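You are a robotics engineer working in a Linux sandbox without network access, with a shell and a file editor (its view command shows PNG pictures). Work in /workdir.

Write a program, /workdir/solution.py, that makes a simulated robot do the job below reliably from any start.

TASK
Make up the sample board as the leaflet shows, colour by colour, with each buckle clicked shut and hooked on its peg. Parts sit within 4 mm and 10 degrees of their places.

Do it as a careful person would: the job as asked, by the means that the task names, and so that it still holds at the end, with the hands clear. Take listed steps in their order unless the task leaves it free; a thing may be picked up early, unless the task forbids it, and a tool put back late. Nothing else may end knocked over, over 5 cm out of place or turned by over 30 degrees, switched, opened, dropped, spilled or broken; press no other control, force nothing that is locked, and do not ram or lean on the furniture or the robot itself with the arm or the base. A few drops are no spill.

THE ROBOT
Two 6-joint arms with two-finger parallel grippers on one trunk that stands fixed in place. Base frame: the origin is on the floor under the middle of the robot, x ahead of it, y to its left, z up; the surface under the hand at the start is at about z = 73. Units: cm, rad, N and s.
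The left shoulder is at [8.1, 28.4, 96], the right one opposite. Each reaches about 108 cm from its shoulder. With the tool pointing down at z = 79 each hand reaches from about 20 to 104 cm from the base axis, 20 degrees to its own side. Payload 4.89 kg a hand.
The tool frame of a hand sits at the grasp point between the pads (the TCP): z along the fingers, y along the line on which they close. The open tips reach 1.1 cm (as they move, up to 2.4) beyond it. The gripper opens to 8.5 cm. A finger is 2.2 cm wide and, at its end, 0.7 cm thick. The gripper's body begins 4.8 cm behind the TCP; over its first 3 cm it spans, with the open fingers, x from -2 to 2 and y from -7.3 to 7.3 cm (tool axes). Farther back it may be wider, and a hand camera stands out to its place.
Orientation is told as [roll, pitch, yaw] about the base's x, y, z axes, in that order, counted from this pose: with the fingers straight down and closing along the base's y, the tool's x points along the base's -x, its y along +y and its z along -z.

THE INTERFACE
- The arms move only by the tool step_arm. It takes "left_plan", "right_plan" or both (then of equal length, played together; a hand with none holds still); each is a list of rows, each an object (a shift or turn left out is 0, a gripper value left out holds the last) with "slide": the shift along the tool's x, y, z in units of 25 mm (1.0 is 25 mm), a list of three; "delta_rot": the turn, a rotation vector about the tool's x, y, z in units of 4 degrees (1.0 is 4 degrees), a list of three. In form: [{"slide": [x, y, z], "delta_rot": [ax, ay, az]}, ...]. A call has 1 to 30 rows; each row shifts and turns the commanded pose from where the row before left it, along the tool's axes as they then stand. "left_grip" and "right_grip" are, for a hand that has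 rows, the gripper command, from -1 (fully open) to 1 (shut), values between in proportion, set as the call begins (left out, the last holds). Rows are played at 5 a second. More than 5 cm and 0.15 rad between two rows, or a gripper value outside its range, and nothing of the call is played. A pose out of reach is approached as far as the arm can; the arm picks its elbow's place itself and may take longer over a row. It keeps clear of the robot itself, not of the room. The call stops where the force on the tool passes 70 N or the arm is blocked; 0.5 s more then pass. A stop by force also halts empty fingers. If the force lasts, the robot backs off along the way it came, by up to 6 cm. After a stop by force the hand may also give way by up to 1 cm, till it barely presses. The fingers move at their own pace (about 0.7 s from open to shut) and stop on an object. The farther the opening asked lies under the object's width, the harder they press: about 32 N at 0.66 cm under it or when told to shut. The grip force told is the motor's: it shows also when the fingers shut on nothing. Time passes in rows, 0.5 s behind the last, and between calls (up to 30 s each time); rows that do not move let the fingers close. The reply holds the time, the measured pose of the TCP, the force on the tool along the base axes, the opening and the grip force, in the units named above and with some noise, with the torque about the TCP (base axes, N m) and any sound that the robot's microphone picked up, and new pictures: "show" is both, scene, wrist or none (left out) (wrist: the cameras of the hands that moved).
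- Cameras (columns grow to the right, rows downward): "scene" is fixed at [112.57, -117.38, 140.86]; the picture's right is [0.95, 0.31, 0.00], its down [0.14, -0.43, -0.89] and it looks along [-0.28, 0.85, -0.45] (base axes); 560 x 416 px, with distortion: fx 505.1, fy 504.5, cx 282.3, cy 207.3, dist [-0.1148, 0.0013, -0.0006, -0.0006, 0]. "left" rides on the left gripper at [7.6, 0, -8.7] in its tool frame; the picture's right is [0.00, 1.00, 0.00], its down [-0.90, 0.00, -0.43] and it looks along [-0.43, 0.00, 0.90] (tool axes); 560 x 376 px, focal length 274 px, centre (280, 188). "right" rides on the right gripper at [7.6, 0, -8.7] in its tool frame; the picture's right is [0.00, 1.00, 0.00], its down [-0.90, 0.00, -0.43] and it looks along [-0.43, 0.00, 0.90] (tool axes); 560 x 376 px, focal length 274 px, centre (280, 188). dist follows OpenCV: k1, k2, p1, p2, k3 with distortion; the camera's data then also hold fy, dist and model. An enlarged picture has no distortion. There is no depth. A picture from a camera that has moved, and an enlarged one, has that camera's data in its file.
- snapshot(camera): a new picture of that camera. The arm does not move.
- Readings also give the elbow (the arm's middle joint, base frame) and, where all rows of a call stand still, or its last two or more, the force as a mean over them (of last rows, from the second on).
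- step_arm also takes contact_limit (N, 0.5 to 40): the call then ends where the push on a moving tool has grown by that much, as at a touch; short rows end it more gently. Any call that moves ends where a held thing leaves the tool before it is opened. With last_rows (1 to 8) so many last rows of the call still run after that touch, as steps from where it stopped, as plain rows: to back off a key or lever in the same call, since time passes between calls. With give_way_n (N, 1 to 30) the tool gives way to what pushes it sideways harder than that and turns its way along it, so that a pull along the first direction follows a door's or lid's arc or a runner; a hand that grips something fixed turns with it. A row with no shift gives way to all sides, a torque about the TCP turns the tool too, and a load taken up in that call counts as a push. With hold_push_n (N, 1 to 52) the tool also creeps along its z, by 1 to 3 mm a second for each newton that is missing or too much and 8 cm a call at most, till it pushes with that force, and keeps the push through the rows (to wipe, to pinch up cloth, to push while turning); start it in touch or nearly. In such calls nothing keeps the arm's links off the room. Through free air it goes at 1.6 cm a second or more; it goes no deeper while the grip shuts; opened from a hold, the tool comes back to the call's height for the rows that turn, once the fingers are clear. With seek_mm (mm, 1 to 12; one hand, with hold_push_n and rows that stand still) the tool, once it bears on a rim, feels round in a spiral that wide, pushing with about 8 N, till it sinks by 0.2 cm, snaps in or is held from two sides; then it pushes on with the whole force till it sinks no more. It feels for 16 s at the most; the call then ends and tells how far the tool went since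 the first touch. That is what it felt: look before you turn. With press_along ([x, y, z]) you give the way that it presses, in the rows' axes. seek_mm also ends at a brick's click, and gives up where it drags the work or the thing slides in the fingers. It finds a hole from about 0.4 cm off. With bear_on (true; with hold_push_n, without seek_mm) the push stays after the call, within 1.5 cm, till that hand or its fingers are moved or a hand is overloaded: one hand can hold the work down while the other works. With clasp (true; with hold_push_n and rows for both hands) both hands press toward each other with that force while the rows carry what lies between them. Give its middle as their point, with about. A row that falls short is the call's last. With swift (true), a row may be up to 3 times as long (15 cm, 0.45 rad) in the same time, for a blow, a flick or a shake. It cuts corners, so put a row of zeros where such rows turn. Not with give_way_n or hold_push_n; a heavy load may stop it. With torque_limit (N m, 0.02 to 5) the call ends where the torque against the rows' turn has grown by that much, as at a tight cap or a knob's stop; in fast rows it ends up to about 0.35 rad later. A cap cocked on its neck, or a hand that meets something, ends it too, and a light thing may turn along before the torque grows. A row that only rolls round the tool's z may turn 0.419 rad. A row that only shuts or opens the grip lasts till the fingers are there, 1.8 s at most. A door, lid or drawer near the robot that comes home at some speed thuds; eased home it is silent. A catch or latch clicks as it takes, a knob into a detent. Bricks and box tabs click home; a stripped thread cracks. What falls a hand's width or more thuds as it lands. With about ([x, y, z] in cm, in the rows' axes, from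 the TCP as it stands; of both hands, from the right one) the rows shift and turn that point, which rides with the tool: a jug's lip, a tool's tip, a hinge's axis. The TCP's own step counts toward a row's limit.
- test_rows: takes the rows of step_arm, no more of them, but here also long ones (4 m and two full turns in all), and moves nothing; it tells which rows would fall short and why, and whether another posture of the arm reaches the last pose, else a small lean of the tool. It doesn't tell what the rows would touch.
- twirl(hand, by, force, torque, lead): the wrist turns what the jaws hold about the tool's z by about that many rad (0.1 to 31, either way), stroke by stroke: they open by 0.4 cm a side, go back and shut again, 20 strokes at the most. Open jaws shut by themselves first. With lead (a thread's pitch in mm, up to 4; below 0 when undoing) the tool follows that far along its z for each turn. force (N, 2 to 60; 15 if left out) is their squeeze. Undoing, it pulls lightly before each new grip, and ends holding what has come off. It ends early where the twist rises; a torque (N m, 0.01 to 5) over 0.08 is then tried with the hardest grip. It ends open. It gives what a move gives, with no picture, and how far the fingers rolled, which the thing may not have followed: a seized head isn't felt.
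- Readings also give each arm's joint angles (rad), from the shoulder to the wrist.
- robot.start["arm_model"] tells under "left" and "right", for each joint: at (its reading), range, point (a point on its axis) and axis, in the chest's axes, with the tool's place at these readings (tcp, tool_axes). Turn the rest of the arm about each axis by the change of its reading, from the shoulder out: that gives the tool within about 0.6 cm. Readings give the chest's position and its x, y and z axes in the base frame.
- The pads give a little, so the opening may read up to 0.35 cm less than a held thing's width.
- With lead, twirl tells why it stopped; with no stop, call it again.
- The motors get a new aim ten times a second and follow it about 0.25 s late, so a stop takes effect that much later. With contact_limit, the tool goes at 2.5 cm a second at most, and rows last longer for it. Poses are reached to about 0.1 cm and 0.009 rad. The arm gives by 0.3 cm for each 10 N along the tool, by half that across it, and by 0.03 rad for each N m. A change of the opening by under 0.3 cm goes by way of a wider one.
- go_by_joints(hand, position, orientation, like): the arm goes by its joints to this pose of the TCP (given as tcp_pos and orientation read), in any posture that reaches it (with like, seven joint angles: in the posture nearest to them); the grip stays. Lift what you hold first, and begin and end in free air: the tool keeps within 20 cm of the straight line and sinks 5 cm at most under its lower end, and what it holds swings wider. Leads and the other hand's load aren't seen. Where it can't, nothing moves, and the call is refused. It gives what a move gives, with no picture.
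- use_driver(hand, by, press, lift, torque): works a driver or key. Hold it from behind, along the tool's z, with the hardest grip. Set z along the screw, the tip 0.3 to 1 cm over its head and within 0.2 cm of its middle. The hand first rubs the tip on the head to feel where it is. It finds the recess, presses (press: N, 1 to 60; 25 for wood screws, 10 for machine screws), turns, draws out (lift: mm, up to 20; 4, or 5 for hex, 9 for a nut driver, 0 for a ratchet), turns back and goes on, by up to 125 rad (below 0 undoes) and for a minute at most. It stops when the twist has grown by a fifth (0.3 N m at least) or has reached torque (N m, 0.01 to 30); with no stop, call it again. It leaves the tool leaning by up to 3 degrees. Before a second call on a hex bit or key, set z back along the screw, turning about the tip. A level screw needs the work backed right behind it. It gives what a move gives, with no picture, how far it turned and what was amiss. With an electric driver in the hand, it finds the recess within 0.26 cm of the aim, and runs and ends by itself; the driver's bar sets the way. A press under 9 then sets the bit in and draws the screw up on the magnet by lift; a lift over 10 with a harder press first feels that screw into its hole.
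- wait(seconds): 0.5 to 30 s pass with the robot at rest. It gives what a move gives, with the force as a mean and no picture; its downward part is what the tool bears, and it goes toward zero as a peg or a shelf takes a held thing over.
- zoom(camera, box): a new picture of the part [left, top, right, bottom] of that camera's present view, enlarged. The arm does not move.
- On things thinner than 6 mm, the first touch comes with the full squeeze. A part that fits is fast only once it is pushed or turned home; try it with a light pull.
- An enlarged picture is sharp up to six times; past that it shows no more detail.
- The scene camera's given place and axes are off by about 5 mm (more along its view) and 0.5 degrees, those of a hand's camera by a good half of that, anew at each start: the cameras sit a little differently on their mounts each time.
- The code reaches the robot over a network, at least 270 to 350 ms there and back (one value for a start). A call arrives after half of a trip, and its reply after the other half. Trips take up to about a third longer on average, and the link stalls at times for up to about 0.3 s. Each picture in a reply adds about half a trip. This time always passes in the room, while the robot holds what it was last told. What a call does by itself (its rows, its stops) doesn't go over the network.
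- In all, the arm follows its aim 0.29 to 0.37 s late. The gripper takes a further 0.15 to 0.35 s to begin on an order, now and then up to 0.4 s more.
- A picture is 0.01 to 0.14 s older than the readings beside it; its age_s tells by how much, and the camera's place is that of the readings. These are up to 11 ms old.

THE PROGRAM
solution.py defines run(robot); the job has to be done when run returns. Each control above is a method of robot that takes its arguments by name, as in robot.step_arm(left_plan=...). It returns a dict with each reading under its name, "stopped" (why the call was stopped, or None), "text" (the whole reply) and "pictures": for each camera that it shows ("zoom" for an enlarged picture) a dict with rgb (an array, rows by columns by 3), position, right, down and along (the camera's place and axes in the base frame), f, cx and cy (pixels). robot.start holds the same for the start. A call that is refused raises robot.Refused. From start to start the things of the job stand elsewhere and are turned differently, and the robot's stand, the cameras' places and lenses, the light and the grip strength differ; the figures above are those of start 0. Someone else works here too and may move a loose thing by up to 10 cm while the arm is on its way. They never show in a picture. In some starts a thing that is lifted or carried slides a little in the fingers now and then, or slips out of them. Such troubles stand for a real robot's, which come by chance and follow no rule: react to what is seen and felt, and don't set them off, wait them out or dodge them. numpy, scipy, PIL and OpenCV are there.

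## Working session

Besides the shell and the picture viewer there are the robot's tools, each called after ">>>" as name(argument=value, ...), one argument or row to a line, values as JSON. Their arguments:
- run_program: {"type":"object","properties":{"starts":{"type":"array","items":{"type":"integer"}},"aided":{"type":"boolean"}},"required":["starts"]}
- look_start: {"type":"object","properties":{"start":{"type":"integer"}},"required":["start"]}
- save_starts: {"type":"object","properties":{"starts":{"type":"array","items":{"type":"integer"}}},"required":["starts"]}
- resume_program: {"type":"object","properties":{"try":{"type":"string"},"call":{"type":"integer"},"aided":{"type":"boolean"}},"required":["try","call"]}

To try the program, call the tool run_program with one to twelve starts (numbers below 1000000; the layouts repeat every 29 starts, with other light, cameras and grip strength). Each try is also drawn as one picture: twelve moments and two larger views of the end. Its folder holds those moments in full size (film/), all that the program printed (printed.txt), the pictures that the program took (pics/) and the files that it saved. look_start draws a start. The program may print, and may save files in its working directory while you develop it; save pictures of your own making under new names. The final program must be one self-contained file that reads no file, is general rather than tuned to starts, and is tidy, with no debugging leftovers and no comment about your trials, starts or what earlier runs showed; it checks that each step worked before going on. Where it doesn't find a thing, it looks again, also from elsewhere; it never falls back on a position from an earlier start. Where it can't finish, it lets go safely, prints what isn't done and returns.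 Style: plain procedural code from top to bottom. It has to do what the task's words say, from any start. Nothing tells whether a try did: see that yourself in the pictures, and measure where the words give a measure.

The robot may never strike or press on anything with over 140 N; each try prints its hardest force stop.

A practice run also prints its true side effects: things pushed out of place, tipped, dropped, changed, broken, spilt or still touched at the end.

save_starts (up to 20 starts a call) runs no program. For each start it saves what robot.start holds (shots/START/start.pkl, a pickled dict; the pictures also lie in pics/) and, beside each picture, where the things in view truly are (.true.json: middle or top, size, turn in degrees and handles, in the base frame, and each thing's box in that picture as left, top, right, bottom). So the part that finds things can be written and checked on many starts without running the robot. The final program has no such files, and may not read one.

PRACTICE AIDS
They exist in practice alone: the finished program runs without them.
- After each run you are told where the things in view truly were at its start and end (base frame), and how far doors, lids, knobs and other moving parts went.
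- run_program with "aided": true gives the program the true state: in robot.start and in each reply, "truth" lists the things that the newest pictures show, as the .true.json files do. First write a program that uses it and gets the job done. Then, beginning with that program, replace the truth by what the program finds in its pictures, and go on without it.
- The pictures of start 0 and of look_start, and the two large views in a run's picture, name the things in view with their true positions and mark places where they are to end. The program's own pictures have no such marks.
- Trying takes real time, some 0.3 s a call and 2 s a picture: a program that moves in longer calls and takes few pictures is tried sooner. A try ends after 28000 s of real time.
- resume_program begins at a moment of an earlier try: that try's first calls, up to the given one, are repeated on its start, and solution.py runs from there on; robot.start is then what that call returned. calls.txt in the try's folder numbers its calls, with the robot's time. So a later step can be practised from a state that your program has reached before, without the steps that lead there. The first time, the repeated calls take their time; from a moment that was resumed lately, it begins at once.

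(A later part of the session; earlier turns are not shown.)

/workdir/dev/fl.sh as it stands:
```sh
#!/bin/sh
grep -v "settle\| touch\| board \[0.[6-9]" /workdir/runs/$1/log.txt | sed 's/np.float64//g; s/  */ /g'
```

```bash
cd /workdir; cat src/45_look.py src/60_main.py
```

```text
# ---------------------------------------------------------------- looking round

TRIES = 8


def viewpoint(target, span, bearing, tilt, roll):
    """The tool pose from which the camera, span away, sees the target clear of the fingers."""
    sight = turn(Z * bearing) @ turn(-Y * tilt)
    tool = sight @ turn(Z * roll) @ turn(Y * 0.21) @ DOWN
    return shift(*target + sight[:3, 2] * span - (tool @ CAMERA)[:3, 3]) @ tool


def look_at(world, target, radius, span, tilt, bearing=None, roll=0.0, hands=None, subject=None):
    """An enlarged view round the target, from as near to the wanted distance and side as a hand can get."""
    boxes, screens = np.array(obstacles(world)), np.array(obstacles(world, (subject, 'slab')))
    options = []
    for hand, lean, swing, farther in itertools.product(hands or world['hands'], (0, -0.15, 0.15, 0.3, 0.5, 0.7),
                                                        np.arange(-9, 10) / 3, (0, 6, 14, 25)):
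        side = (bearing_to(world, hand, target) if bearing is None else bearing) + swing
        cost = (3 * abs(lean) + abs(swing) * (1 if bearing is None else 2.5) + farther / 10
                + 0.4 * (hand != world['active']) + reach_to(world, hand, target) / 40)
        options.append((cost, hand, span + farther, side, tilt + lean))
    refusals = 0
    for _, hand, *placing in sorted(options):
        tool = viewpoint(target, *placing, roll)
        points = np.vstack([hand_points(round(opening_of(world, hand), 1)), load_points(world, hand)])
        clear, state = room(world, hand, tool, points, boxes)
        if clear < 2.5 or state['bend'] < 0.35 or apply(tool, points)[:, 2].min() < TABLE + 8.5:
            continue
        sight = np.linspace(target, (tool @ CAMERA)[:3, 3], 40)
        if distance(sight[np.linalg.norm(sight - target, axis=1) > 0.6 * radius], screens) > 0.5:
            try:
                travel(world, hand, tool)
                return take_view(world, hand, around(target, radius))
            except NoWay:
                refusals += 1
        if refusals > 8:
            break
    raise NoWay('no hand can get a view of the place')


def look_out(world, hand, bearing, radius):
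    """A wide view from high above the table."""
    base = world['arms'][hand]['base']
    travel(world, hand, standing(*base[:2], TABLE + 38, bearing) @ shift(radius) @ turn(-Y * 0.4) @ DOWN)
    return take_view(world, hand)


def move_board(world, pose):
    """Takes the board's new pose; what stands on it moves along."""
    for part, known in world['parts'].items():
        if on_board(world, known[:3, 3]):
            world['parts'][part] = pose @ inv(world['board']) @ known
    world['board'] = pose


def find_board(world):
    """Finds the board in the first pictures or else by looking round, and with it the hands that can work there."""
    pictures = world['reply'].get('pictures') or {}
    first = [make_view(world, hand, pictures[hand]) for hand in HANDS if hand in pictures]
    later = (look_out(world, *lookout) for lookout in (('right', 0.45, 50), ('left', 0, 50), ('left', -0.6, 50),
                                                       ('right', -0.1, 50), ('left', 0.6, 38), ('right', -0.6, 38),
                                                       ('right', 0.3, 38), ('left', -0.3, 38)))
    for view in itertools.chain(first, later):
        pose = spot_board(world, view)
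        if pose is not None:
            world['board'] = pose
            nearest, second = sorted(HANDS, key=lambda hand: reach_to(world, hand, pose[:3, 3]))
            world['hands'] = [nearest] + [second] * int(reach_to(world, second, pose[:3, 3]) < 104)
            return
    raise Trouble('the board is nowhere to be seen')


def find_leaflet(world):
    """Finds the leaflet behind the board, to keep clear of it. Returns the view that shows it."""
    centre, seen = world['board'][:3, 3], []
    for (swing, short), hand in itertools.product(((0, 22), (0.25, 32), (-0.25, 32)), world['hands']):
        view = look_out(world, hand, bearing_to(world, hand, centre) + swing,
                        np.clip(reach_to(world, hand, centre) - short, 38, 64))
        seen.append((*spot_leaflet(world, view), view))
        if seen[-1][1] > 0.78:
            break
    pose, score, view = max(seen, key=lambda entry: entry[1])
    if score < 0.6:
        raise Trouble('the leaflet is nowhere to be seen')
    world['leaflet'] = pose
    return view


def refind_board(world, hands=None):
    """Looks at the whole board from above, takes its pose and returns the view."""
    for radius, span, tilt in ((19, 32, 0.25), (27, 42, 0.35), (36, 46, 0.6)):
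        view = look_at(world, world['board'][:3, 3], radius, span, tilt, hands=hands)
        pose = spot_board(world, view)
        if pose is not None:
            move_board(world, pose)
            move_board(world, fit_board(world, view, pose, FINE)[0])
            return view
    raise Trouble('the board is no longer to be seen')


def calibrate_camera(world, hand):
    """Views the board from four sides to learn how the hand's camera sits."""
    for _ in range(4):
        views = [refind_board(world, [hand])]
        centre = world['board'][:3, 3]
        for tilt, swing, roll in ((0.3, 0, 1.4), (0.8, 0.5, 0), (0.3, 0, -1.4)):
            views.append(look_at(world, centre, 15, 30, tilt, bearing_to(world, hand, centre) + swing, roll, [hand]))
        before = world['board'], world['mounts'][hand]
        if calibrate(world, hand, views) < 0.05:
            return
        world['board'], world['mounts'][hand] = before
    raise Trouble('the views of the %s camera do not agree' % hand)


def masked(world, view, part=None):
    """The view with the other parts and the leaflet hidden too."""
    leaflet = silhouette(view, [LEAFLET], world['leaflet'] @ turn(-X * LEAFLET_LEAN))
    return {**view, 'hidden': cover(world, view, part) | leaflet * (part is None)}


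def scan(world, view, parts):
    """Notes where the view shows any of these parts: standing on the table or, once astray, lying anyhow."""
    free, found = masked(world, view), []
    for part in parts:
        astray = part in world['astray']
        board = silhouette(view, PATCHES if astray else [SLAB] + FITTINGS, world['board'])
        seen = {**free, 'hidden': free['hidden'] | grown(board, 3 if astray else 1)}
        levels = (TABLE, TABLE + BOARD_HEIGHT) if astray else (TABLE + 0.5 * (part == SIGN),)
        for level, fallen in itertools.product(levels, [False] + [True] * (astray and part[1] in TALL)):
            found += [(score + 0.15 * (part == SIGN or astray and part[0] != 'black'), part, pose)
                      for score, pose in sightings(seen, part, level, fallen)
                      if on_board(world, middle(part, pose) * [1, 1, 0] + Z * (TABLE + 2)) == (level > TABLE + 1)]
        homes = [world['board'] @ seat(part)] + ([world['rest']] if part == SIGN and 'rest' in world else [])
        for home in homes * astray:
            pose, score = fit_part(masked(world, view, part), part, home, expected=True)
            found.append((score + 0.2 * (score > 0.45), part, pose))
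    for score, part, pose in sorted(found, key=lambda entry: -entry[0]):
        others = [box(known, np.vstack(SHAPES[near[1]])) for near, known in world['parts'].items()]
        vacant = part in world['astray'] or distance(middle(part, pose)[None], others) > 0.6
        if score > 0.55 and part not in world['parts'] and vacant:
            note(world, part, pose)
            world['unsure'].add(part)


def note(world, part, pose):
    """Takes a part's pose. A sign that stands just clear of the table has its rest under it."""
    world['parts'][part] = pose
    if part == SIGN and upright(pose) and abs(pose[2, 3] - TABLE - 0.5) < 0.2:
        world['rest'] = pose


def forget(world, part):
    """Notes that a part is not where it was thought to be."""
    if part in world['parts']:
        world['last'][part] = middle(part, world['parts'].pop(part))


def missing(world):
    held = [held[0] for held in world['held'].values() if held]
    return [part for part in PARTS if part not in world['parts'] and part not in held and world['tries'][part] < TRIES]


def confirm(world, part):
    """Looks closely at a part: a standing toggle from the side till its hole shows, any other part that may be
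    astray from two sides. Forgets a part that is not there."""
    pose, views = world['parts'][part], []
    tall = part[1] in TALL and upright(pose)
    holed = tall and part != SIGN
    twice = part in world['astray'] and not holed
    radius = {'toggle': 3, 'sign': 8}.get(part[1], 5)
    tilt = 0.85 if holed else 0.6 if tall or twice else 0.25
    outward = bearing_to(world, world['hands'][0], pose[:3, 3])
    bearing = outward - 0.6 if twice else None
    if tall and (part == SIGN or on_board(world, pose[:3, 3])):
        bearing = outward + wrap(2 * (yaw_of(pose) + np.pi / 2 - outward)) / 2 - 0.5 * twice
    for swing in (1.2, -2.3, 0.6, 1.2):
        view = look_at(world, middle(part, pose), radius, 16 + 2 * radius, tilt, bearing, subject=part)
        views.append(masked(world, view, part))
        bearing = np.arctan2(*(pose - view['pose'])[1::-1, 3]) + swing
        fitted, score = fit_either_way(views[-1], part, pose, on_board(world, pose[:3, 3]))
        if twice and len(views) == 1:
            continue
        if twice:
            fitted, score = fit_askew(views[-2:], part, pose)
        hole, depth = find_hole(view, fitted) if holed else (None, 1)
        if part == ('black', 'socket') and ('black', 'clip') in missing(world):
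            rivals = sightings(views[-1], ('black', 'clip'), TABLE)
            score *= not any(better > score and gap(rival, fitted)[0] < 3 for better, rival in rivals)
        if score > (0.4 if part == SIGN else 0.5 if twice else 0.6) and depth > 0.6:
            if holed:
                fitted = standing(*fitted[:3, 3], hole + np.pi / 2)
            note(world, part, right_way_up(view, fitted) if part == SIGN and not upright(fitted) else fitted)
            world['unsure'].discard(part)
            return
        if score < 0.25:
            break
    forget(world, part)


def search_from(world, places):
    """Looks at the places in turn till no part is missing. What may be mistaken is looked at closely at once."""
    for place in places:
        if not missing(world):
            return
        try:
            sought = missing(world)
            scan(world, look_at(world, *place), sought)
            for part in sought:
                if part in world['parts'] and (part[0] == 'black' or part in world['astray']):
                    confirm(world, part)
        except NoWay:
            continue


def find_parts(world):
    """Looks for the missing parts: first where they were last, then all round the board, then closer and from aside."""
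    table = shift(*world['board'][:2, 3], TABLE) @ turn(Z * yaw_of(world['leaflet']))
    lasts = [point * [1, 1, 0] + Z * TABLE for part, point in world['last'].items() if part in missing(world)]
    search_from(world, [(point, radius, 20 + radius, tilt) for radius, tilt in ((13, 0.15), (19, 0.55))
                        for point in lasts])
    search_from(world, [(apply(table, (x, y, 0)), 17, 40, 0.25)
                        for x, y in ((28, 7), (28, -17), (0, -17), (-28, -17), (-28, 7), (0, 7))])
    world['astray'].update(missing(world))
    search_from(world, [(apply(table, (x * side, y, 0)), 14, 33, 0.5)
                        for y, side in ((-7, 1), (14, -1), (-28, 1)) for x in range(-42, 43, 21)])


# ---------------------------------------------------------------- the job

def get_ready(world):
    """Finds the board, the leaflet and the parts, and learns how the cameras sit."""
    find_board(world)
    view = find_leaflet(world)
    calibrate_camera(world, world['hands'][0])
    world['hands'][1:] = [hand for hand in world['hands'][1:] if attempt(world, calibrate_camera, hand)]
    view['pose'] = camera_at(world, view['hand'], view['tool'])['pose']
    world['leaflet'] = fit_leaflet(world, view, world['leaflet'])[0]
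    find_parts(world)
    world['ground'] = [pose[:2, 3] for pose in world['parts'].values()] + list(apply(world['board'], SLAB)[::2, :2])


def due(world):
    """The parts of the leaflet's first step that is not done yet, without those that have been tried enough."""
    waiting = [part for part in PARTS if not seated(world, part) and world['tries'][part] < TRIES
               and (part[1] != 'clip' or seated(world, (part[0], 'socket')))]
    return [part for part in waiting if part[1] == waiting[0][1]]


def advance(world):
    """Does the next thing that the job needs."""
    for hand in [hand for hand in HANDS if world['held'][hand]]:
        world['tries'][world['held'][hand][0]] += 0.5
        try:
            put_down(world, hand)
        except NoWay:
            (seat_part if world['tries'][world['held'][hand][0]] < TRIES else let_go)(world, hand)
    find_parts(world)
    world['tries'].update(dict.fromkeys(missing(world), TRIES / 2))
    todo = due(world)
    for part in [part for part in todo if part in world['unsure'] and part in world['parts']]:
        if part[1] in TALL or on_board(world, world['parts'][part][:3, 3]):
            world['tries'][part] += 0.25
            confirm(world, part)
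    if missing(world) or due(world) != todo or not todo:
        return
    for part in todo:
        depth = engaged(world, part)
        if depth is not None and (depth > -0.5 or part[0] in world['shut']):
            world['tries'][part] += 1
            pinch(world, part)
            return
    plan = choose(world, todo)
    if plan is None:
        world['tries'].update(dict.fromkeys(todo, TRIES / 2))
        world['unsure'].update(todo)
        raise Trouble('no hand can take: ' + ', '.join(map(name, todo)))
    world['tries'][plan['part']] += 1
    pick(world, plan)
    if 'spot' in plan:
        put_down(world, plan['hand'], plan['spot'])
    else:
        seat_part(world, plan['hand'])


def check_hands(world):
    """Notes a part that has slipped out of the fingers, so that it is looked for below them."""
    for hand, held in world['held'].items():
        if held:
            step_arm(world, hand, [{}] * 5)
            if opening_of(world, hand) < 0.4 * WIDTH[held[0][1]]:
                print('the %s has slipped out of the fingers' % name(held[0]))
                world['last'][held[0]] = middle(held[0], tool_pose(world, hand) @ held[1])
                world['held'][hand] = None


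def inspect(world):
    """Looks over the whole board; a part that no longer seems to be where it was is marked for a close look."""
    view = refind_board(world)
    for part in [part for part in PARTS if seated(world, part) and part != SIGN]:
        known = world['parts'][part]
        pose, score = fit_part(masked(world, view, part), part, known, expected=True)
        if score < 0.45 or gap(pose, known)[0] > 0.2 or gap(pose, known)[1] > 0.05:
            world['unsure'].add(part)


def attempt(world, step, *arguments):
    """Runs a step and returns whether it worked; if not, tells why."""
    try:
        step(world, *arguments)
        return True
    except (Trouble, world['robot'].Refused) as trouble:
        print(trouble)
        check_hands(world)
        return False


def persist(world, step):
    """Tries a step up to three times, and returns whether it worked."""
    return any(attempt(world, step) for _ in range(3))


def let_go(world, hand):
    """Lowers whatever the hand still holds straight down till it bears, and opens."""
    tool = tool_pose(world, hand)
    descend(world, hand, raised(tool, TABLE - 0.5 - apply(tool, load_points(world, hand))[:, 2].min()))
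    release(world, hand, tool_pose(world, hand) @ world['held'][hand][1])


def work(world):
    """Works till nothing is due and a last look over the board agrees."""
    inspections = 0
    for _ in range(80):
        if due(world):
            attempt(world, advance)
        elif inspections == 3 or attempt(world, inspect) and not due(world):
            return
        else:
            inspections += 1


def run(robot):
    chest = np.array(robot.start['chest position'])
    world = {'robot': robot, 'reply': robot.start, 'snaps': 0, 'active': None,
             'arms': {hand: read_arm(robot.start['arm_model'][hand], chest) for hand in HANDS},
             'mounts': {hand: np.zeros(6) for hand in HANDS}, 'held': dict.fromkeys(HANDS),
             'parts': {}, 'last': {}, 'unsure': set(), 'astray': set(), 'shut': set(),
             'tries': collections.Counter()}
    if persist(world, get_ready):
        persist(world, draw_board)
        work(world)
    for hand, step in itertools.product(HANDS, (put_down, let_go)):
        if world['held'][hand]:
            attempt(world, step, hand)
    for hand in HANDS:
        attempt(world, park, hand)
    undone = [name(part) for part in PARTS if not seated(world, part)]
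    print('Not done: ' + ', '.join(undone) if undone else 'The board is made up.')
```

```bash
cd /workdir; cat src/50_work.py
```

```text
# ---------------------------------------------------------------- picking and placing

ENTRY = 1.55
FEELING = {'socket': ((0, 0), (0, 0.2), (0, -0.2), (-0.18, 0), (0.18, 0), (-0.18, 0.2), (0.18, -0.2), (0.18, 0.2),
                      (-0.18, -0.2), (0, 0.45), (0, -0.45)),
           'toggle': [(0, 0)] + [(radius * np.cos(angle), radius * np.sin(angle))
                                 for radius, first in ((0.17, 90), (0.3, 0))
                                 for angle in np.radians(first + np.array([0, 120, 240, 60, 180, 300]))],
           'sign': ((0, 0), (0.22, 0), (-0.22, 0), (0, 0.14), (0, -0.14), (0.45, 0), (-0.45, 0), (0.7, 0), (-0.7, 0))}
SUNK = {'socket': 0.6, 'toggle': 0.35, 'sign': 0.35}


def name(part):
    return ' '.join(part)


def descend(world, hand, goal, touch=3.5):
    """Goes straight to the goal, slower at the end. Returns whether it met something on the way."""
    start = tool_pose(world, hand)
    near = raised(goal, np.clip(start[2, 3] - goal[2, 3], 0, 0.8))
    return follow(world, hand, line(start, near, 0.5) + line(near, goal, 0.25), touch)


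def rise(world, hand, height=HOVER):
    slide(world, hand, raised(tool_pose(world, hand), height), 1.0)


def corners(part, pose):
    """Points round a part, with a margin."""
    points = np.vstack(SHAPES[part[1]])
    return apply(pose, block(*np.column_stack([points.min(0) - 0.6, points.max(0) + 0.6]).ravel()))


def check_part(world, view, part):
    """Refits a part that should lie where it was; one that does not is forgotten."""
    known, view = world['parts'][part], masked(world, view, part)
    if part == SIGN and upright(known):
        pose, score = fit_part(view, part, known, (0.1, 0.5, 1e-3, 0.1, 1e-4, 0.1), COARSE[1:], known, True)
    elif part in world['unsure'] and part not in world['astray']:
        pose, score = fit_either_way(view, part, known)
    else:
        pose, score = fit_part(view, part, known, FLAT, COARSE[1:], expected=True)
    if score < (0.3 if part == SIGN else 0.5) or gap(pose, known)[0] > 1.5:
        forget(world, part)
        raise Trouble('the %s is not where it should be' % name(part))
    note(world, part, pose)
    world['unsure'].discard(part)
    return pose


def check_board(world, view):
    """Refits the board in a view from close by. Returns whether it is still about where it was."""
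    pose, score = fit_board(world, view, world['board'], FINE, (0.3, 0.3, 1e-3, 1e-4, 1e-4, 0.01), 0)
    if score > 0.6:
        move_board(world, pose)
    return score > 0.6


def hover(world, hand, tool):
    """Brings the hand above a tool pose given in the board's frame, and checks where the board is."""
    travel(world, hand, raised(world['board'] @ tool, HOVER))
    if not check_board(world, take_view(world, hand)):
        refind_board(world, [hand])
        travel(world, hand, raised(world['board'] @ tool, HOVER))
    settle(world, hand, raised(world['board'] @ tool, HOVER), 0.2)


def close_on(world, hand, width, reopen):
    """Shuts the fingers. Returns whether they hold something that wide; if not, they open again."""
    if max(width - 0.55, 0.15) < set_fingers(world, hand, 0) < width + 0.3:
        return True
    set_fingers(world, hand, reopen)
    return False


def pick(world, plan):
    """Takes a part up as planned, after a last look from just above it."""
    part, hand, way = plan['part'], plan['hand'], plan['way']
    set_fingers(world, hand, plan['opening'])
    travel(world, hand, raised(world['parts'][part] @ way['approach'], HOVER))
    expected = world['parts'][part]
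    pose = check_part(world, take_view(world, hand, corners(part, expected)), part)
    if gap(pose, expected)[0] > 0.6 or gap(pose, expected)[1] > 0.15:
        world['unsure'].add(part)
        raise Trouble('the %s lies otherwise than thought' % name(part))
    goal, depth = pose @ way['approach'], engaged(world, part)
    settle(world, hand, raised(goal, HOVER), 0.15)
    if descend(world, hand, goal):
        rise(world, hand)
        for near in [near for near, known in world['parts'].items() if gap(known, pose)[0] < 16]:
            if not seated(world, near):
                forget(world, near)
                world['astray'].add(near)
        raise Trouble('the fingers met something beside the %s' % name(part))
    settle(world, hand, goal, 0.1)
    x, _, z = (inv(tool_pose(world, hand)) @ goal)[:3, 3]
    forget(world, part)
    world['astray'].add(part)
    if not close_on(world, hand, way['width'], plan['opening']):
        rise(world, hand)
        raise Trouble('the fingers did not close on the %s' % name(part))
    world['held'][hand] = part, shift(x, 0, z) @ inv(way['tool'])
    if depth is not None:
        slide(world, hand, shift(*-pose[:3, 1] * (LANE + depth)) @ goal, 0.3, touch=3)
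    rise(world, hand)


def release(world, hand, place):
    """Lets go of a part that stands in the place, and draws the hand back."""
    part = world['held'][hand][0]
    set_fingers(world, hand, opening_of(world, hand) + 1.0)
    world['held'][hand], world['parts'][part] = None, place
    world['unsure'].add(part)
    rise(world, hand)


def put_down(world, hand, spot=None):
    """Sets the held part on a free place of the table."""
    part, grip = world['held'][hand]
    if spot is None:
        spot = spot_for(world, hand, part, inv(grip), opening_of(world, hand))
    if spot is None:
        raise NoWay('no free place for the %s' % name(part))
    goal = spot @ inv(grip)
    travel(world, hand, raised(goal, HOVER))
    settle(world, hand, raised(goal, HOVER), 0.15)
    descend(world, hand, raised(goal, -0.6))
    release(world, hand, spot)


def hand_over(world, giver):
    """Passes the sign to the other hand, and returns that hand."""
    taker, grip = other(giver), world['held'][giver][1]
    plan = passing(world, giver, inv(grip))
    if plan is None:
        raise NoWay('the hands cannot meet to pass the sign')
    meeting, second = plan
    travel(world, giver, meeting @ inv(grip))
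    goal = tool_pose(world, giver) @ grip @ second
    set_fingers(world, taker, 3.0)
    travel(world, taker, goal @ shift(z=-STAND_OFF))
    met = slide(world, taker, goal, 0.5, touch=3.5)
    if not met:
        settle(world, taker, goal, 0.07)
    grip = inv(tool_pose(world, taker)) @ goal @ inv(second)
    if met or not close_on(world, taker, WIDTH['sign'], 3.0):
        slide(world, taker, goal @ shift(z=-STAND_OFF), 1.0)
        raise Trouble('the %s hand did not get hold of the sign' % taker)
    set_fingers(world, giver, opening_of(world, giver) + 2)
    world['held'] = {giver: None, taker: (SIGN, grip)}
    slide(world, giver, tool_pose(world, giver) @ shift(z=-STAND_OFF), 1.0)
    return taker


def lower_in(world, hand, goal):
    """Lowers the held part from just above its place till it bears. Returns how far above the goal that is."""
    if not descend(world, hand, raised(goal, ENTRY)):
        settle(world, hand, raised(goal, ENTRY), 0.07)
        slide(world, hand, raised(goal, -0.3), 0.2, touch=4)
    return tool_pose(world, hand)[2, 3] - goal[2, 3]


def push_in(world, hand):
    """Sets the held clip down before its socket and pushes it in, no farther than the loose board bears well.
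    A clip that catches is let lie flat and gripped anew. Returns whether it went in."""
    (colour, _), grip = world['held'][hand]

    def home(ahead, height):
        return world['parts'][colour, 'socket'] @ shift(0, ahead - SHUT, height) @ inv(grip)

    def enter(height):
        settle(world, hand, home(-LANE, height), 0.08)
        caught = slide(world, hand, home(-0.7, height), 0.3, touch=2.5)
        slide(world, hand, home(-LANE if caught else 0.25, height), 0.15, touch=10)
        return not caught

    def grip_anew():
        set_fingers(world, hand, WIDTH['clip'] + 0.9)
        descend(world, hand, home(-LANE, 0))
        return set_fingers(world, hand, 0) > WIDTH['clip'] - 0.55

    height, snaps = lower_in(world, hand, home(-LANE, 0)), world['snaps']
    inside = height < 0.3 and enter(height + 0.1) or height < 0.9 and grip_anew() and enter(0.1)
    if world['snaps'] > snaps:
        world['shut'].add(colour)
    return inside


def fit_in(world, hand, place):
    """Brings the held part from above its place into it, feeling round a little where it bears on a rim.
    Returns whether it went in."""
    part, grip = world['held'][hand]
    for offset in FEELING[part[1]]:
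        height = lower_in(world, hand, shift(*place[:3, :2] @ offset) @ place @ inv(grip))
        if height < SUNK[part[1]]:
            return True
        if height > ENTRY + 0.5:
            break
        rise(world, hand, max(0.3, ENTRY - height))
    return False


def check_seat(world, hand, part):
    """Measures a part that has just been let go in its place; a toggle or the sign from the side."""
    if part[1] not in TALL:
        view = take_view(world, hand)
        if check_board(world, view):
            check_part(world, view, part)
            return
        refind_board(world)
    confirm(world, part)


def seat_part(world, hand):
    """Brings the held part to its place on the board, seats it, lets go and checks it."""
    for _ in range(2):
        part, grip = world['held'][hand]
        if part == SIGN and seat_effort(world, hand, part, inv(grip))[0] == np.inf:
            hand = hand_over(world, hand)
    part, grip = world['held'][hand]
    cost, place = seat_effort(world, hand, part, inv(grip))
    if cost == np.inf:
        raise Trouble('the %s cannot be seated as it is held' % name(part))
    hover(world, hand, place @ shift(y=-LANE * (part[1] == 'clip')) @ inv(grip))
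    if not (push_in(world, hand) if part[1] == 'clip' else fit_in(world, hand, world['board'] @ place)):
        rise(world, hand)
        if part[1] == 'clip':
            world['unsure'].add((part[0], 'socket'))
        raise Trouble('the %s does not go into its place' % name(part))
    release(world, hand, world['board'] @ place)
    check_seat(world, hand, part)


def draw_board(world):
    """Where no hand could seat the sign, draws the empty board a little nearer by one of its pegs."""
    move = drawing_move(world)
    if move is None:
        return
    hand, tool = peg_plan(world)
    set_fingers(world, hand, PEG_WIDTH + 1.5)
    hover(world, hand, tool)
    holding = not descend(world, hand, world['board'] @ tool) and close_on(world, hand, PEG_WIDTH, PEG_WIDTH + 1.5)
    if holding:
        slide(world, hand, shift(*move) @ tool_pose(world, hand), 0.3, touch=20)
        set_fingers(world, hand, PEG_WIDTH + 1.5)
    rise(world, hand)
    refind_board(world, [hand])
    if not holding:
        raise Trouble('the fingers did not close on the peg')


def pinch(world, clip):
    """Squeezes a buckle end to end till it clicks, which puts no push on the loose board."""
    colour = clip[0]
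    front, back = SEAT_Y['clip'] - 2.96 + engaged(world, clip), SEAT_Y['socket'] + 2.72
    hand, tool = pinch_plan(world, colour, (front + back) / 2)
    set_fingers(world, hand, 8.54)
    hover(world, hand, tool)
    goal, snaps = world['board'] @ tool, world['snaps']
    world['unsure'].add(clip)
    if not descend(world, hand, raised(goal, 0.9)):
        settle(world, hand, raised(goal, 0.9), 0.09)
        if not descend(world, hand, goal):
            width = set_fingers(world, hand, BUCKLE_LENGTH - 0.4)
            if world['snaps'] > snaps or abs(width - BUCKLE_LENGTH) < 0.1:
                world['shut'].add(colour)
            set_fingers(world, hand, 8.54)
    rise(world, hand)
    check_seat(world, hand, clip)
```

```bash
cd /workdir; dev/fl.sh 024_start54 | cut -c1-200 | head -150
```

```text
 8.8 c4 v0 leaflet [91.25 -2.56] 1.0
 31.5 c16 v4 cal right 0.015 [ 76.4 -12.89] -48.95
 64.5 c30 v8 cal left 0.01 [ 76.41 -12.9 ] -48.7
 81.0 c35 v9 scan ['red socket', 'yellow clip', 'green socket']
 90.9 c38 v10 scan ['red toggle', 'black clip']
 96.5 c41 v11 confirm black clip [0.85] err [-0.02 0.01 0.05] yaw -0 tilt 90/0
 101.8 c44 v12 scan ['green clip', 'green toggle', 'black toggle']
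 108.8 c47 v13 confirm black toggle [0.93] err [-0. 0.06 -0. ] yaw 0 tilt 0/0
 113.6 c50 v14 scan ['red clip', 'black socket']
 120.9 c53 v15 confirm black socket [0.88, 0.47, 0.53] err [-0.02 0.05 0.05] yaw -0 tilt 90/0
 125.2 c56 v16 scan ['blue sign', 'yellow toggle', 'yellow socket']
 125.2 c56 v16 PLAN ('yellow socket', 'right', 'cost 0.1 lean 0', False) 0.2s
 133.6 c61 v17 part yellow socket [0.9, 0.43, 0.61] moved [-0.04 0.07] err [-0.06 0.05 0.05] yaw -0 tilt 90/0
 153.8 c70 v18 grip err [ 0. 0.02 -0.04] yaw 0 tilt 90/0
 161.5 c73 v18 fit_in True [0.03 0.04 0. ]
 167.8 c78 v19 part yellow socket [0.88] moved [-0.01 0. ] err [-0.03 -0. 0.06] yaw 0 tilt 90/0
 167.8 c78 v19 SEATED yellow socket [-0.01 -0.01] -0.0
 167.8 c78 v19 PLAN ('black socket', 'right', 'cost 0.1 lean 0', False) 0.2s
 176.1 c83 v20 part black socket [0.93] moved [-0.01 -0.04] err [-0.02 0.01 0.05] yaw -0 tilt 90/0
 199.4 c93 v20 DROP black socket 0.79 [ 2.41 -2.35 4.91]
 199.4 c93 v20 TROUBLE hover test drop
 205.0 c97 v21 scan ['black socket err [ 0.11 -0.06 -0.74] yaw -0 tilt 90/0']
 222.5 c103 v23 confirm black socket [0.56, 0.4, 0.46, 0.62, 0.5, 0.5, 'A0.86'] err [-0. -0.01 -0.08] yaw 0 tilt 90/20
 222.5 c103 v23 PLAN ('red socket', 'right', 'cost 2.0 lean 40', False) 0.5s
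 233.7 c108 v24 part red socket [0.87, 0.47, 0.55] moved [ 0.01 -0.04] err [-0.09 -0.04 0.05] yaw -1 tilt 90/0
 254.2 c117 v25 grip err [-0.04 -0.05 0.04] yaw 0 tilt 90/0
 266.6 c123 v25 fit_in True [-0.08 -0.08 -0.02]
 273.2 c128 v26 part red socket [0.73] moved [-0.12 0. ] err [-0.03 0.05 0.06] yaw -0 tilt 90/0
 273.2 c128 v26 SEATED red socket [-0.08 -0.09] -0.3
 273.2 c128 v26 PLAN ('green socket', 'right', 'cost 0.9 lean 25', array([53.38, 10.4 ])) 2.3s
 283.9 c133 v27 part green socket [0.93, 0.5, 0.55] moved [-0.03 0.05] err [-0.06 0.05 0.05] yaw -0 tilt 90/0
 312.3 c144 v27 PLAN ('green socket', 'right', 'cost 0.8 lean 0', False) 0.8s
 322.1 c149 v28 part green socket [0.89] moved [-0.02 -0.16] err [-0.04 -0.05 0.05] yaw 0 tilt 90/0
 341.5 c158 v29 grip err [-0.04 0.03 -0.05] yaw -1 tilt 90/0
 344.4 c159 v29 lower 1.74
 347.7 c161 v29 lower 1.74
 351.1 c163 v29 lower 1.71
 354.4 c165 v29 lower 1.74
 357.8 c167 v29 lower 1.59
 364.6 c171 v29 lower 1.25
 372.9 c176 v29 lower 1.24
 378.1 c179 v29 lower 1.1
 384.6 c183 v29 lower 1.29
 394.6 c189 v29 lower 1.14
 401.4 c193 v29 lower 1.25
 402.9 c194 v29 fit_in False [-0.06 -0.34 1.56]
 405.2 c195 v29 TROUBLE seat_part the green socket does not go into its place
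 421.6 c202 v29 PLAN ('green socket', 'right', 'cost 0.8 lean 0', False) 0.7s
 427.9 c207 v30 part green socket [0.92] moved [ 0.05 -0.06] err [-0.07 -0.04 0.05] yaw -0 tilt 90/0
 448.9 c217 v31 grip err [-0.05 0. -0.05] yaw 0 tilt 90/0
 456.8 c221 v31 lower 1.36
 461.6 c224 v31 lower 1.42
 469.6 c229 v31 lower 1.36
 475.9 c233 v31 lower 1.38
 485.6 c239 v31 lower 1.26
 490.4 c242 v31 lower 1.37
 495.5 c245 v31 lower 1.29
 506.8 c252 v31 lower 1.19
 515.0 c257 v31 lower 1.36
 520.1 c260 v31 lower 1.32
 525.3 c263 v31 lower 1.33
 526.8 c264 v31 fit_in False [-0. -0.45 1.76]
 529.2 c265 v31 TROUBLE seat_part the green socket does not go into its place
 545.5 c272 v31 PLAN ('green socket', 'right', 'cost 0.8 lean 0', False) 0.8s
 551.7 c277 v32 part green socket [0.91] moved [ 0.08 -0.17] err [-0.04 -0.06 0.05] yaw -1 tilt 90/0
 570.8 c286 v33 grip err [-0.05 -0.01 -0.05] yaw -1 tilt 90/0
 580.7 c291 v33 lower 1.41
 588.8 c296 v33 lower 1.37
 595.2 c300 v33 lower 1.37
 600.0 c303 v33 lower 1.39
 606.6 c307 v33 lower 1.19
 611.5 c310 v33 lower 1.25
 619.9 c315 v33 lower 1.16
 629.8 c321 v33 lower 1.08
 636.5 c325 v33 lower 1.2
 641.8 c328 v33 lower 1.16
 648.7 c332 v33 lower 1.18
 650.3 c333 v33 fit_in False [-0.14 -0.5 1.49]
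 652.6 c334 v33 TROUBLE seat_part the green socket does not go into its place
 669.0 c341 v33 PLAN ('green socket', 'right', 'cost 0.8 lean 0', False) 0.9s
 675.5 c346 v34 part green socket [0.93] moved [0.13 0.13] err [ 0.01 -0.05 0.05] yaw -0 tilt 90/0
 696.5 c356 v35 grip err [-0.06 -0.05 0.01] yaw -0 tilt 90/0
 704.2 c360 v35 lower 1.46
 710.6 c364 v35 lower 1.41
 715.4 c367 v35 lower 1.35
 720.3 c370 v35 lower 1.41
 725.4 c373 v35 lower 1.21
 730.1 c376 v35 lower 1.36
 736.9 c380 v35 lower 1.15
 746.8 c386 v35 lower 1.1
 756.7 c392 v35 lower 1.25
 766.7 c398 v35 lower 1.07
 773.7 c402 v35 lower 1.01
 775.2 c403 v35 fit_in False [ 0.13 -0.56 1.58]
 777.6 c404 v35 TROUBLE seat_part the green socket does not go into its place
 794.4 c411 v35 PLAN ('green socket', 'right', 'cost 0.8 lean 0', False) 1.0s
 800.7 c416 v36 part green socket [0.91] moved [0.23 0.12] err [ 0.01 -0.06 0.05] yaw -0 tilt 90/0
 819.9 c425 v37 grip err [-0. 0.01 0.01] yaw 0 tilt 90/0
 831.2 c431 v37 lower 1.46
 836.1 c434 v37 lower 1.4
 840.9 c437 v37 lower 1.32
 848.9 c442 v37 lower 1.33
 854.3 c445 v37 lower 1.13
 862.1 c450 v37 lower 1.39
 869.8 c454 v37 lower 1.1
 875.8 c457 v37 lower 1.07
 882.7 c461 v37 lower 1.17
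 887.6 c464 v37 lower 1.4
 899.0 c471 v37 lower 1.36
 900.5 c472 v37 fit_in False [ 0.02 -0.43 1.68]
 902.9 c473 v37 TROUBLE seat_part the green socket does not go into its place
 919.1 c480 v37 PLAN ('black socket', 'right', 'cost 0.6 lean 20', array([63.38, 10.4 ])) 5.8s
 937.0 c486 v38 TROUBLE check_part the black socket is not where it should be
 942.9 c489 v39 scan ['black socket err [ 0.07 -0.09 -0.74] yaw 0 tilt 90/0']
 959.8 c495 v41 confirm black socket [0.42, 0.39, 0.4, 0.41, 0.44, 0.39, 'A0.85'] err [ 0.08 -0.03 -0.07] yaw 0 tilt 90/21
 959.8 c495 v41 PLAN ('black socket', 'right', 'cost 0.5 lean 15', array([63.38, 10.4 ])) 5.6s
 976.4 c500 v42 part black socket [0.89] moved [-0.07 0. ] err [ 0.01 -0.02 -0.07] yaw 0 tilt 90/21
1002.7 c510 v42 PLAN ('black socket', 'right', 'cost 0.1 lean 0', False) 0.0s
1011.6 c515 v43 part black socket [0.94] moved [-0.02 -0.09] err [-0.04 0.02 0.05] yaw 0 tilt 90/0
1032.5 c524 v44 grip err [-0.01 0.01 -0.04] yaw 0 tilt 90/0
1042.1 c528 v44 fit_in True [-0.07 -0.03 -0.03]
1048.8 c533 v45 part black socket [0.82] moved [-0.09 0.05] err [0.01 0.02 0.06] yaw -0 tilt 90/0
1048.8 c533 v45 SEATED black socket [-0.09 -0.03] -0.5
1048.8 c533 v45 PLAN ('yellow clip', 'right', 'cost 0.6 lean 0', False) 0.3s
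1056.3 c538 v46 part yellow clip [0.86] moved [ 0.01 -0.07] err [-0.01 0.02 0.05] yaw -1 tilt 90/0
1074.9 c547 v47 grip err [-0.05 -0.02 -0.05] yaw -0 tilt 90/0
1102.1 c561 v47 push_in False [-0.02 -3.82 0.1 ] [ 0. -0.2 1. ]
1104.4 c562 v47 TROUBLE seat_part the yellow clip does not go into its place
1132.1 c575 v49 confirm yellow socket [0.92, 0.42, 0.54, 0.72, 0.44, 0.53, 'A0.81'] err [-0.03 -0.01 0.06] yaw 0 tilt 90/0
1132.1 c575 v49 PLAN ('yellow clip', 'right', 'cost 0.6 lean 0', False) 0.4s
1141.1 c580 v50 part yellow clip [0.79] moved [-0.18 0.35] err [ 0. -0.03 0.05] yaw 0 tilt 90/0
1160.2 c589 v51 grip err [-0.02 0.02 0.04] yaw 0 tilt 90/0
1172.0 c594 v51 ! heard: snap [array([-4.6, -2.2, -0.1])]
1174.7 c594 v51 push_in True [-0.07 0.16 0.05] [-4.6 -2.2 -0.1]
1181.7 c599 v52 part yellow clip [0.84] moved [0. 0.05] err [-0.01 0.07 -0.04] yaw 0 tilt 90/0
1181.7 c599 v52 SEATED yellow clip [-0.03 0.03] 0.2
1181.7 c599 v52 PLAN ('black clip', 'right', 'cost 0.7 lean 0', False) 0.2s
1189.8 c604 v53 part black clip [0.83] moved [-0. -0.04] err [-0.02 -0.03 0.05] yaw -0 tilt 90/0
1211.8 c615 v53 DROP black clip 0.60 [14.28 -7.51 4.72]
1211.8 c615 v53 TROUBLE hover test drop
1217.5 c619 v54 scan ['black clip err [0.01 0.02 0.05] yaw 0 tilt 90/0']
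1233.9 c625 v56 confirm black clip [0.77, 0.89, 'A0.77'] err [0.01 0.02 0.05] yaw 0 tilt 90/0
1233.9 c625 v56 PLAN ('red clip', 'right', 'cost 0.8 lean 0', False) 0.3s
1244.5 c630 v57 part red clip [0.87] moved [0.02 0.08] err [ 0.04 -0.03 0.05] yaw 0 tilt 90/0
1259.7 c638 v58 grip err [-0.07 -0.03 0.04] yaw -0 tilt 90/0
1278.4 c646 v58 push_in True [-0.25 0.03 0.02] [-2.1 -3. 0.7]
1284.8 c651 v59 part red clip [0.76] moved [-0.15 0.07] err [ 0.06 -0.01 0.06] yaw -1 tilt 90/0
1284.8 c651 v59 UNSEATED red clip [-0.15 -0.07] -0.8
1284.8 c651 v59 PINCH red right y -1.46 lean 0
1301.3 c660 v60 ! heard: snap [array([-0.6, -1. , 2.2])]
```

```bash
cd /workdir; cat dev/log.py; ls runs/024_start54 runs/024_start54/film; ls runs/024_start54/pics | wc -l
```

```text
import pickle as _pk, time as _tm
_V=[]; _T={}; _L=open('log.txt','w'); _W={}
_N={(c,k):c+' '+n for c in COLOURS for k,n in (('socket','buckle socket'),('clip','buckle clip'),('toggle','cord toggle'))}; _N[SIGN]='blue sign'
np.set_printoptions(precision=2,suppress=True,linewidth=200)
def _log(*a):
    w=_W.get('w'); _L.write('%6.1f c%d v%d '%(w['reply']['clock'] if w else 0,_W.get('n',0),len(_V)-1)+' '.join(map(str,a))+'\n'); _L.flush()
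def _err(part,P):
    t=_T.get(_N[part]); 
    if not t or t['_v']!=len(_V): return ''
    m=middle(part,P); return 'err %s yaw %.0f tilt %s/%.0f'%(m-t['centre'],(np.degrees(yaw_of(P))-t['yaw']+90)%180-90,t['tilt'],np.degrees(np.arccos(np.clip(P[2,2],-1,1))))
class _R:
    def __init__(s,r): s.r=r; s.start=r.start; s.Refused=r.Refused
    def __getattr__(s,k):
        def f(*a,**kw):
            _W['n']=_W.get('n',0)+1; rep=getattr(s.r,k)(*a,**kw)
            for t in rep.get('truth') or []:
                if rep.get('pictures'): _T[t['name']]=dict(t,_v=len(_V)+1)
            heard=[l for l in rep['text'].split('\n') if 'heard' in l]
            if rep.get('stopped') or heard: _log('  !',(rep.get('stopped') or '').replace('the force on the tool changed by as much as was asked; the commanded pose now lies on the row\'s line, as far along as the tool got','touch'),*heard,[np.array(rep[h+'_contact_force']) for h in HANDS if h+'_plan' in kw])
            return rep
        return f
def _wrap(fn,after,before=None):
    f=globals()[fn]
    def g(*a,**k):
        if a and isinstance(a[0],dict) and 'robot' in a[0]: _W['w']=a[0]
        b=before(*a,**k) if before else None
        try: r=f(*a,**k)
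        except Trouble as e:
            if not hasattr(e,'seen'): e.seen=1; _log('TROUBLE',fn,e)
            raise
        after(r,b,*a,**k); return r
    globals()[fn]=g
def _tv(v,b,w,*a,**k): _V.append(({**v,'truth':{k:t for k,t in _T.items() if t['_v']==len(_V)+1},'rgb':np.round(v['rgb']).astype('u1')},_pk.loads(_pk.dumps({k:x for k,x in w.items() if k!='robot' and k!='reply'}|{'reply':{k:x for k,x in w['reply'].items() if k!='pictures'}}))))
_wrap('take_view',_tv)
_S=[]
_wrap('fit_part',lambda r,*a,**k:_S.append(round(float(r[1]),2)))
_wrap('fit_board',lambda r,*a,**k:_S.append(round(float(r[1]),2)))
_clr=lambda *a,**k:_S.clear()
_wrap('calibrate',lambda r,b,w,h,vs:_log('cal',h,round(r,3),w['board'][:2,3],np.degrees(yaw_of(w['board'])).round(2)))
_wrap('spot_leaflet',lambda r,b,*a:_log('leaflet',r[0] is not None and r[0][:2,3],round(r[1],2)))
_wrap('scan',lambda r,b,w,*a:set(w['parts'])-b and _log('scan',[name(p)+(' '+_err(p,w['parts'][p]) if p in w['last'] else '') for p in w['parts'] if p not in b]),lambda w,*a:set(w['parts']))
_wrap('confirm',lambda r,b,w,p:_log('confirm',name(p),_S,_err(p,w['parts'][p]) if p in w['parts'] else 'LOST'),_clr)
_wrap('choose',lambda r,b,w,t:_log('PLAN',r and (name(r['part']),r['hand'],'cost %.1f lean %.0f'%(r['cost'],np.degrees(np.arccos(-r['way']['tool'][2,2]))),'spot' in r and r['spot'][:2,3]),'%.1fs'%(_tm.process_time()-b)),lambda *a:_tm.process_time())
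_wrap('check_part',lambda r,b,w,v,p:_log(' part',name(p),_S,'moved',(r-b)[:2,3],_err(p,r)),lambda w,v,p:(_S.clear(),w['parts'][p])[1])
_wrap('check_board',lambda r,b,w,v:_log(' board',_S,(inv(b)@w['board'])[:2,3],np.degrees(yaw_of(inv(b)@w['board'])).round(2)),lambda w,v:(_S.clear(),w['board'])[1])
_wrap('hover',lambda r,b,w,h,*a:w['held'][h] and _log(' grip',_err(w['held'][h][0],b(w,h))),lambda w,h,*a:lambda w,h:_V[-1][0]['tool']@w['held'][h][1])
_wrap('fit_askew',lambda r,*a,**k:_S.append('A%.2f'%r[1]))
_E=[]
def _fo(r,b,w,h,poses,*a,**k): _E.append((tool_pose(w,h)-poses[-1])[:3,3])
_wrap('follow',_fo)
_wrap('settle',lambda r,b,w,h,g,*a:len(_E)>3 and _log('  settle',*a,b,*_E),lambda w,h,g,*a:(_E.clear(),(tool_pose(w,h)-g)[:3,3])[1])
def _rel(w,h):
    p,g=w['held'][h]; return (inv(w['board']@seat(p))@tool_pose(w,h)@g)[:3,3]
_wrap('fit_in',lambda r,b,w,h,*a:_log(' fit_in',r,_rel(w,h)))
_wrap('push_in',lambda r,b,w,h,*a:_log(' push_in',r,_rel(w,h),np.array(w['reply'][h+'_contact_force'])))
_wrap('check_seat',lambda r,b,w,v,p:p in w['parts'] and _log('SEATED' if seated(w,p) else 'UNSEATED',name(p),(inv(w['board']@seat(p))@w['parts'][p])[:2,3],np.degrees(yaw_of(inv(w['board']@seat(p))@w['parts'][p])).round(1)))
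_wrap('pinch_plan',lambda r,b,w,c,y:_log('PINCH',c,r[0],'y %.2f lean %.0f'%(y,np.degrees(np.arccos(-r[1][2,2])))))
_wrap('set_fingers',lambda r,b,w,h,o:(o==0 and 0 or 7<o<7.5) and _log('  fingers',r,w['reply'][h+'_finger_force'],np.array(w['reply'][h+'_contact_force'])))
_wrap('lower_in',lambda r,b,w,h,g:r>0.3 and _log('  lower',round(r,2)))
_wrap('inspect',lambda r,b,w:_log('INSPECT',_S[-13:],[name(p) for p in w['unsure']]),_clr)
_wrap('hand_over',lambda r,b,w,h:_log('HANDOVER to',r,tool_pose(w,r)[:3,3]))
_wrap('draw_board',lambda r,b,w:gap(b,w['board'])[0]>0 and _log('DRAWN',(w['board']-b)[:2,3],np.degrees(yaw_of(inv(b)@w['board'])).round(1)),lambda w:w['board'])
for _f in ('pinch','pick','seat_part','put_down','advance','get_ready','refind_board'): _wrap(_f,lambda *a,**k:None)
def _final():
    b=_T.get('sample board'); out=[]
    if not b: return out
    B=standing(*b['centre'][:2],TABLE+BOARD_HEIGHT,np.radians(b['yaw']))
    for p in PARTS:
        t=_T.get(_N[p])
        if t: out.append('\n%s %s yaw %.0f tilt %s'%(name(p),apply(inv(B),t['centre'])-middle(p,seat(p)),(t['yaw']-b['yaw']+90)%180-90,t['tilt']))
    return out
_run=run
def run(robot):
    try: _run(_R(robot))
    finally:
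        _log('END',*_final()); _pk.dump({'views':_V,'truth':_T},open('views.pkl','wb'))
runs/024_start54:
calls.txt
film
film.png
log.txt
pics
printed.txt
solution.py
views.pkl

runs/024_start54/film:
00_0s.png
01_52s.png
02_108s.png
03_176s.png
04_283s.png
05_446s.png
06_681s.png
07_839s.png
08_1037s.png
09_1276s.png
10_1571s.png
11_1843s.png
202
```

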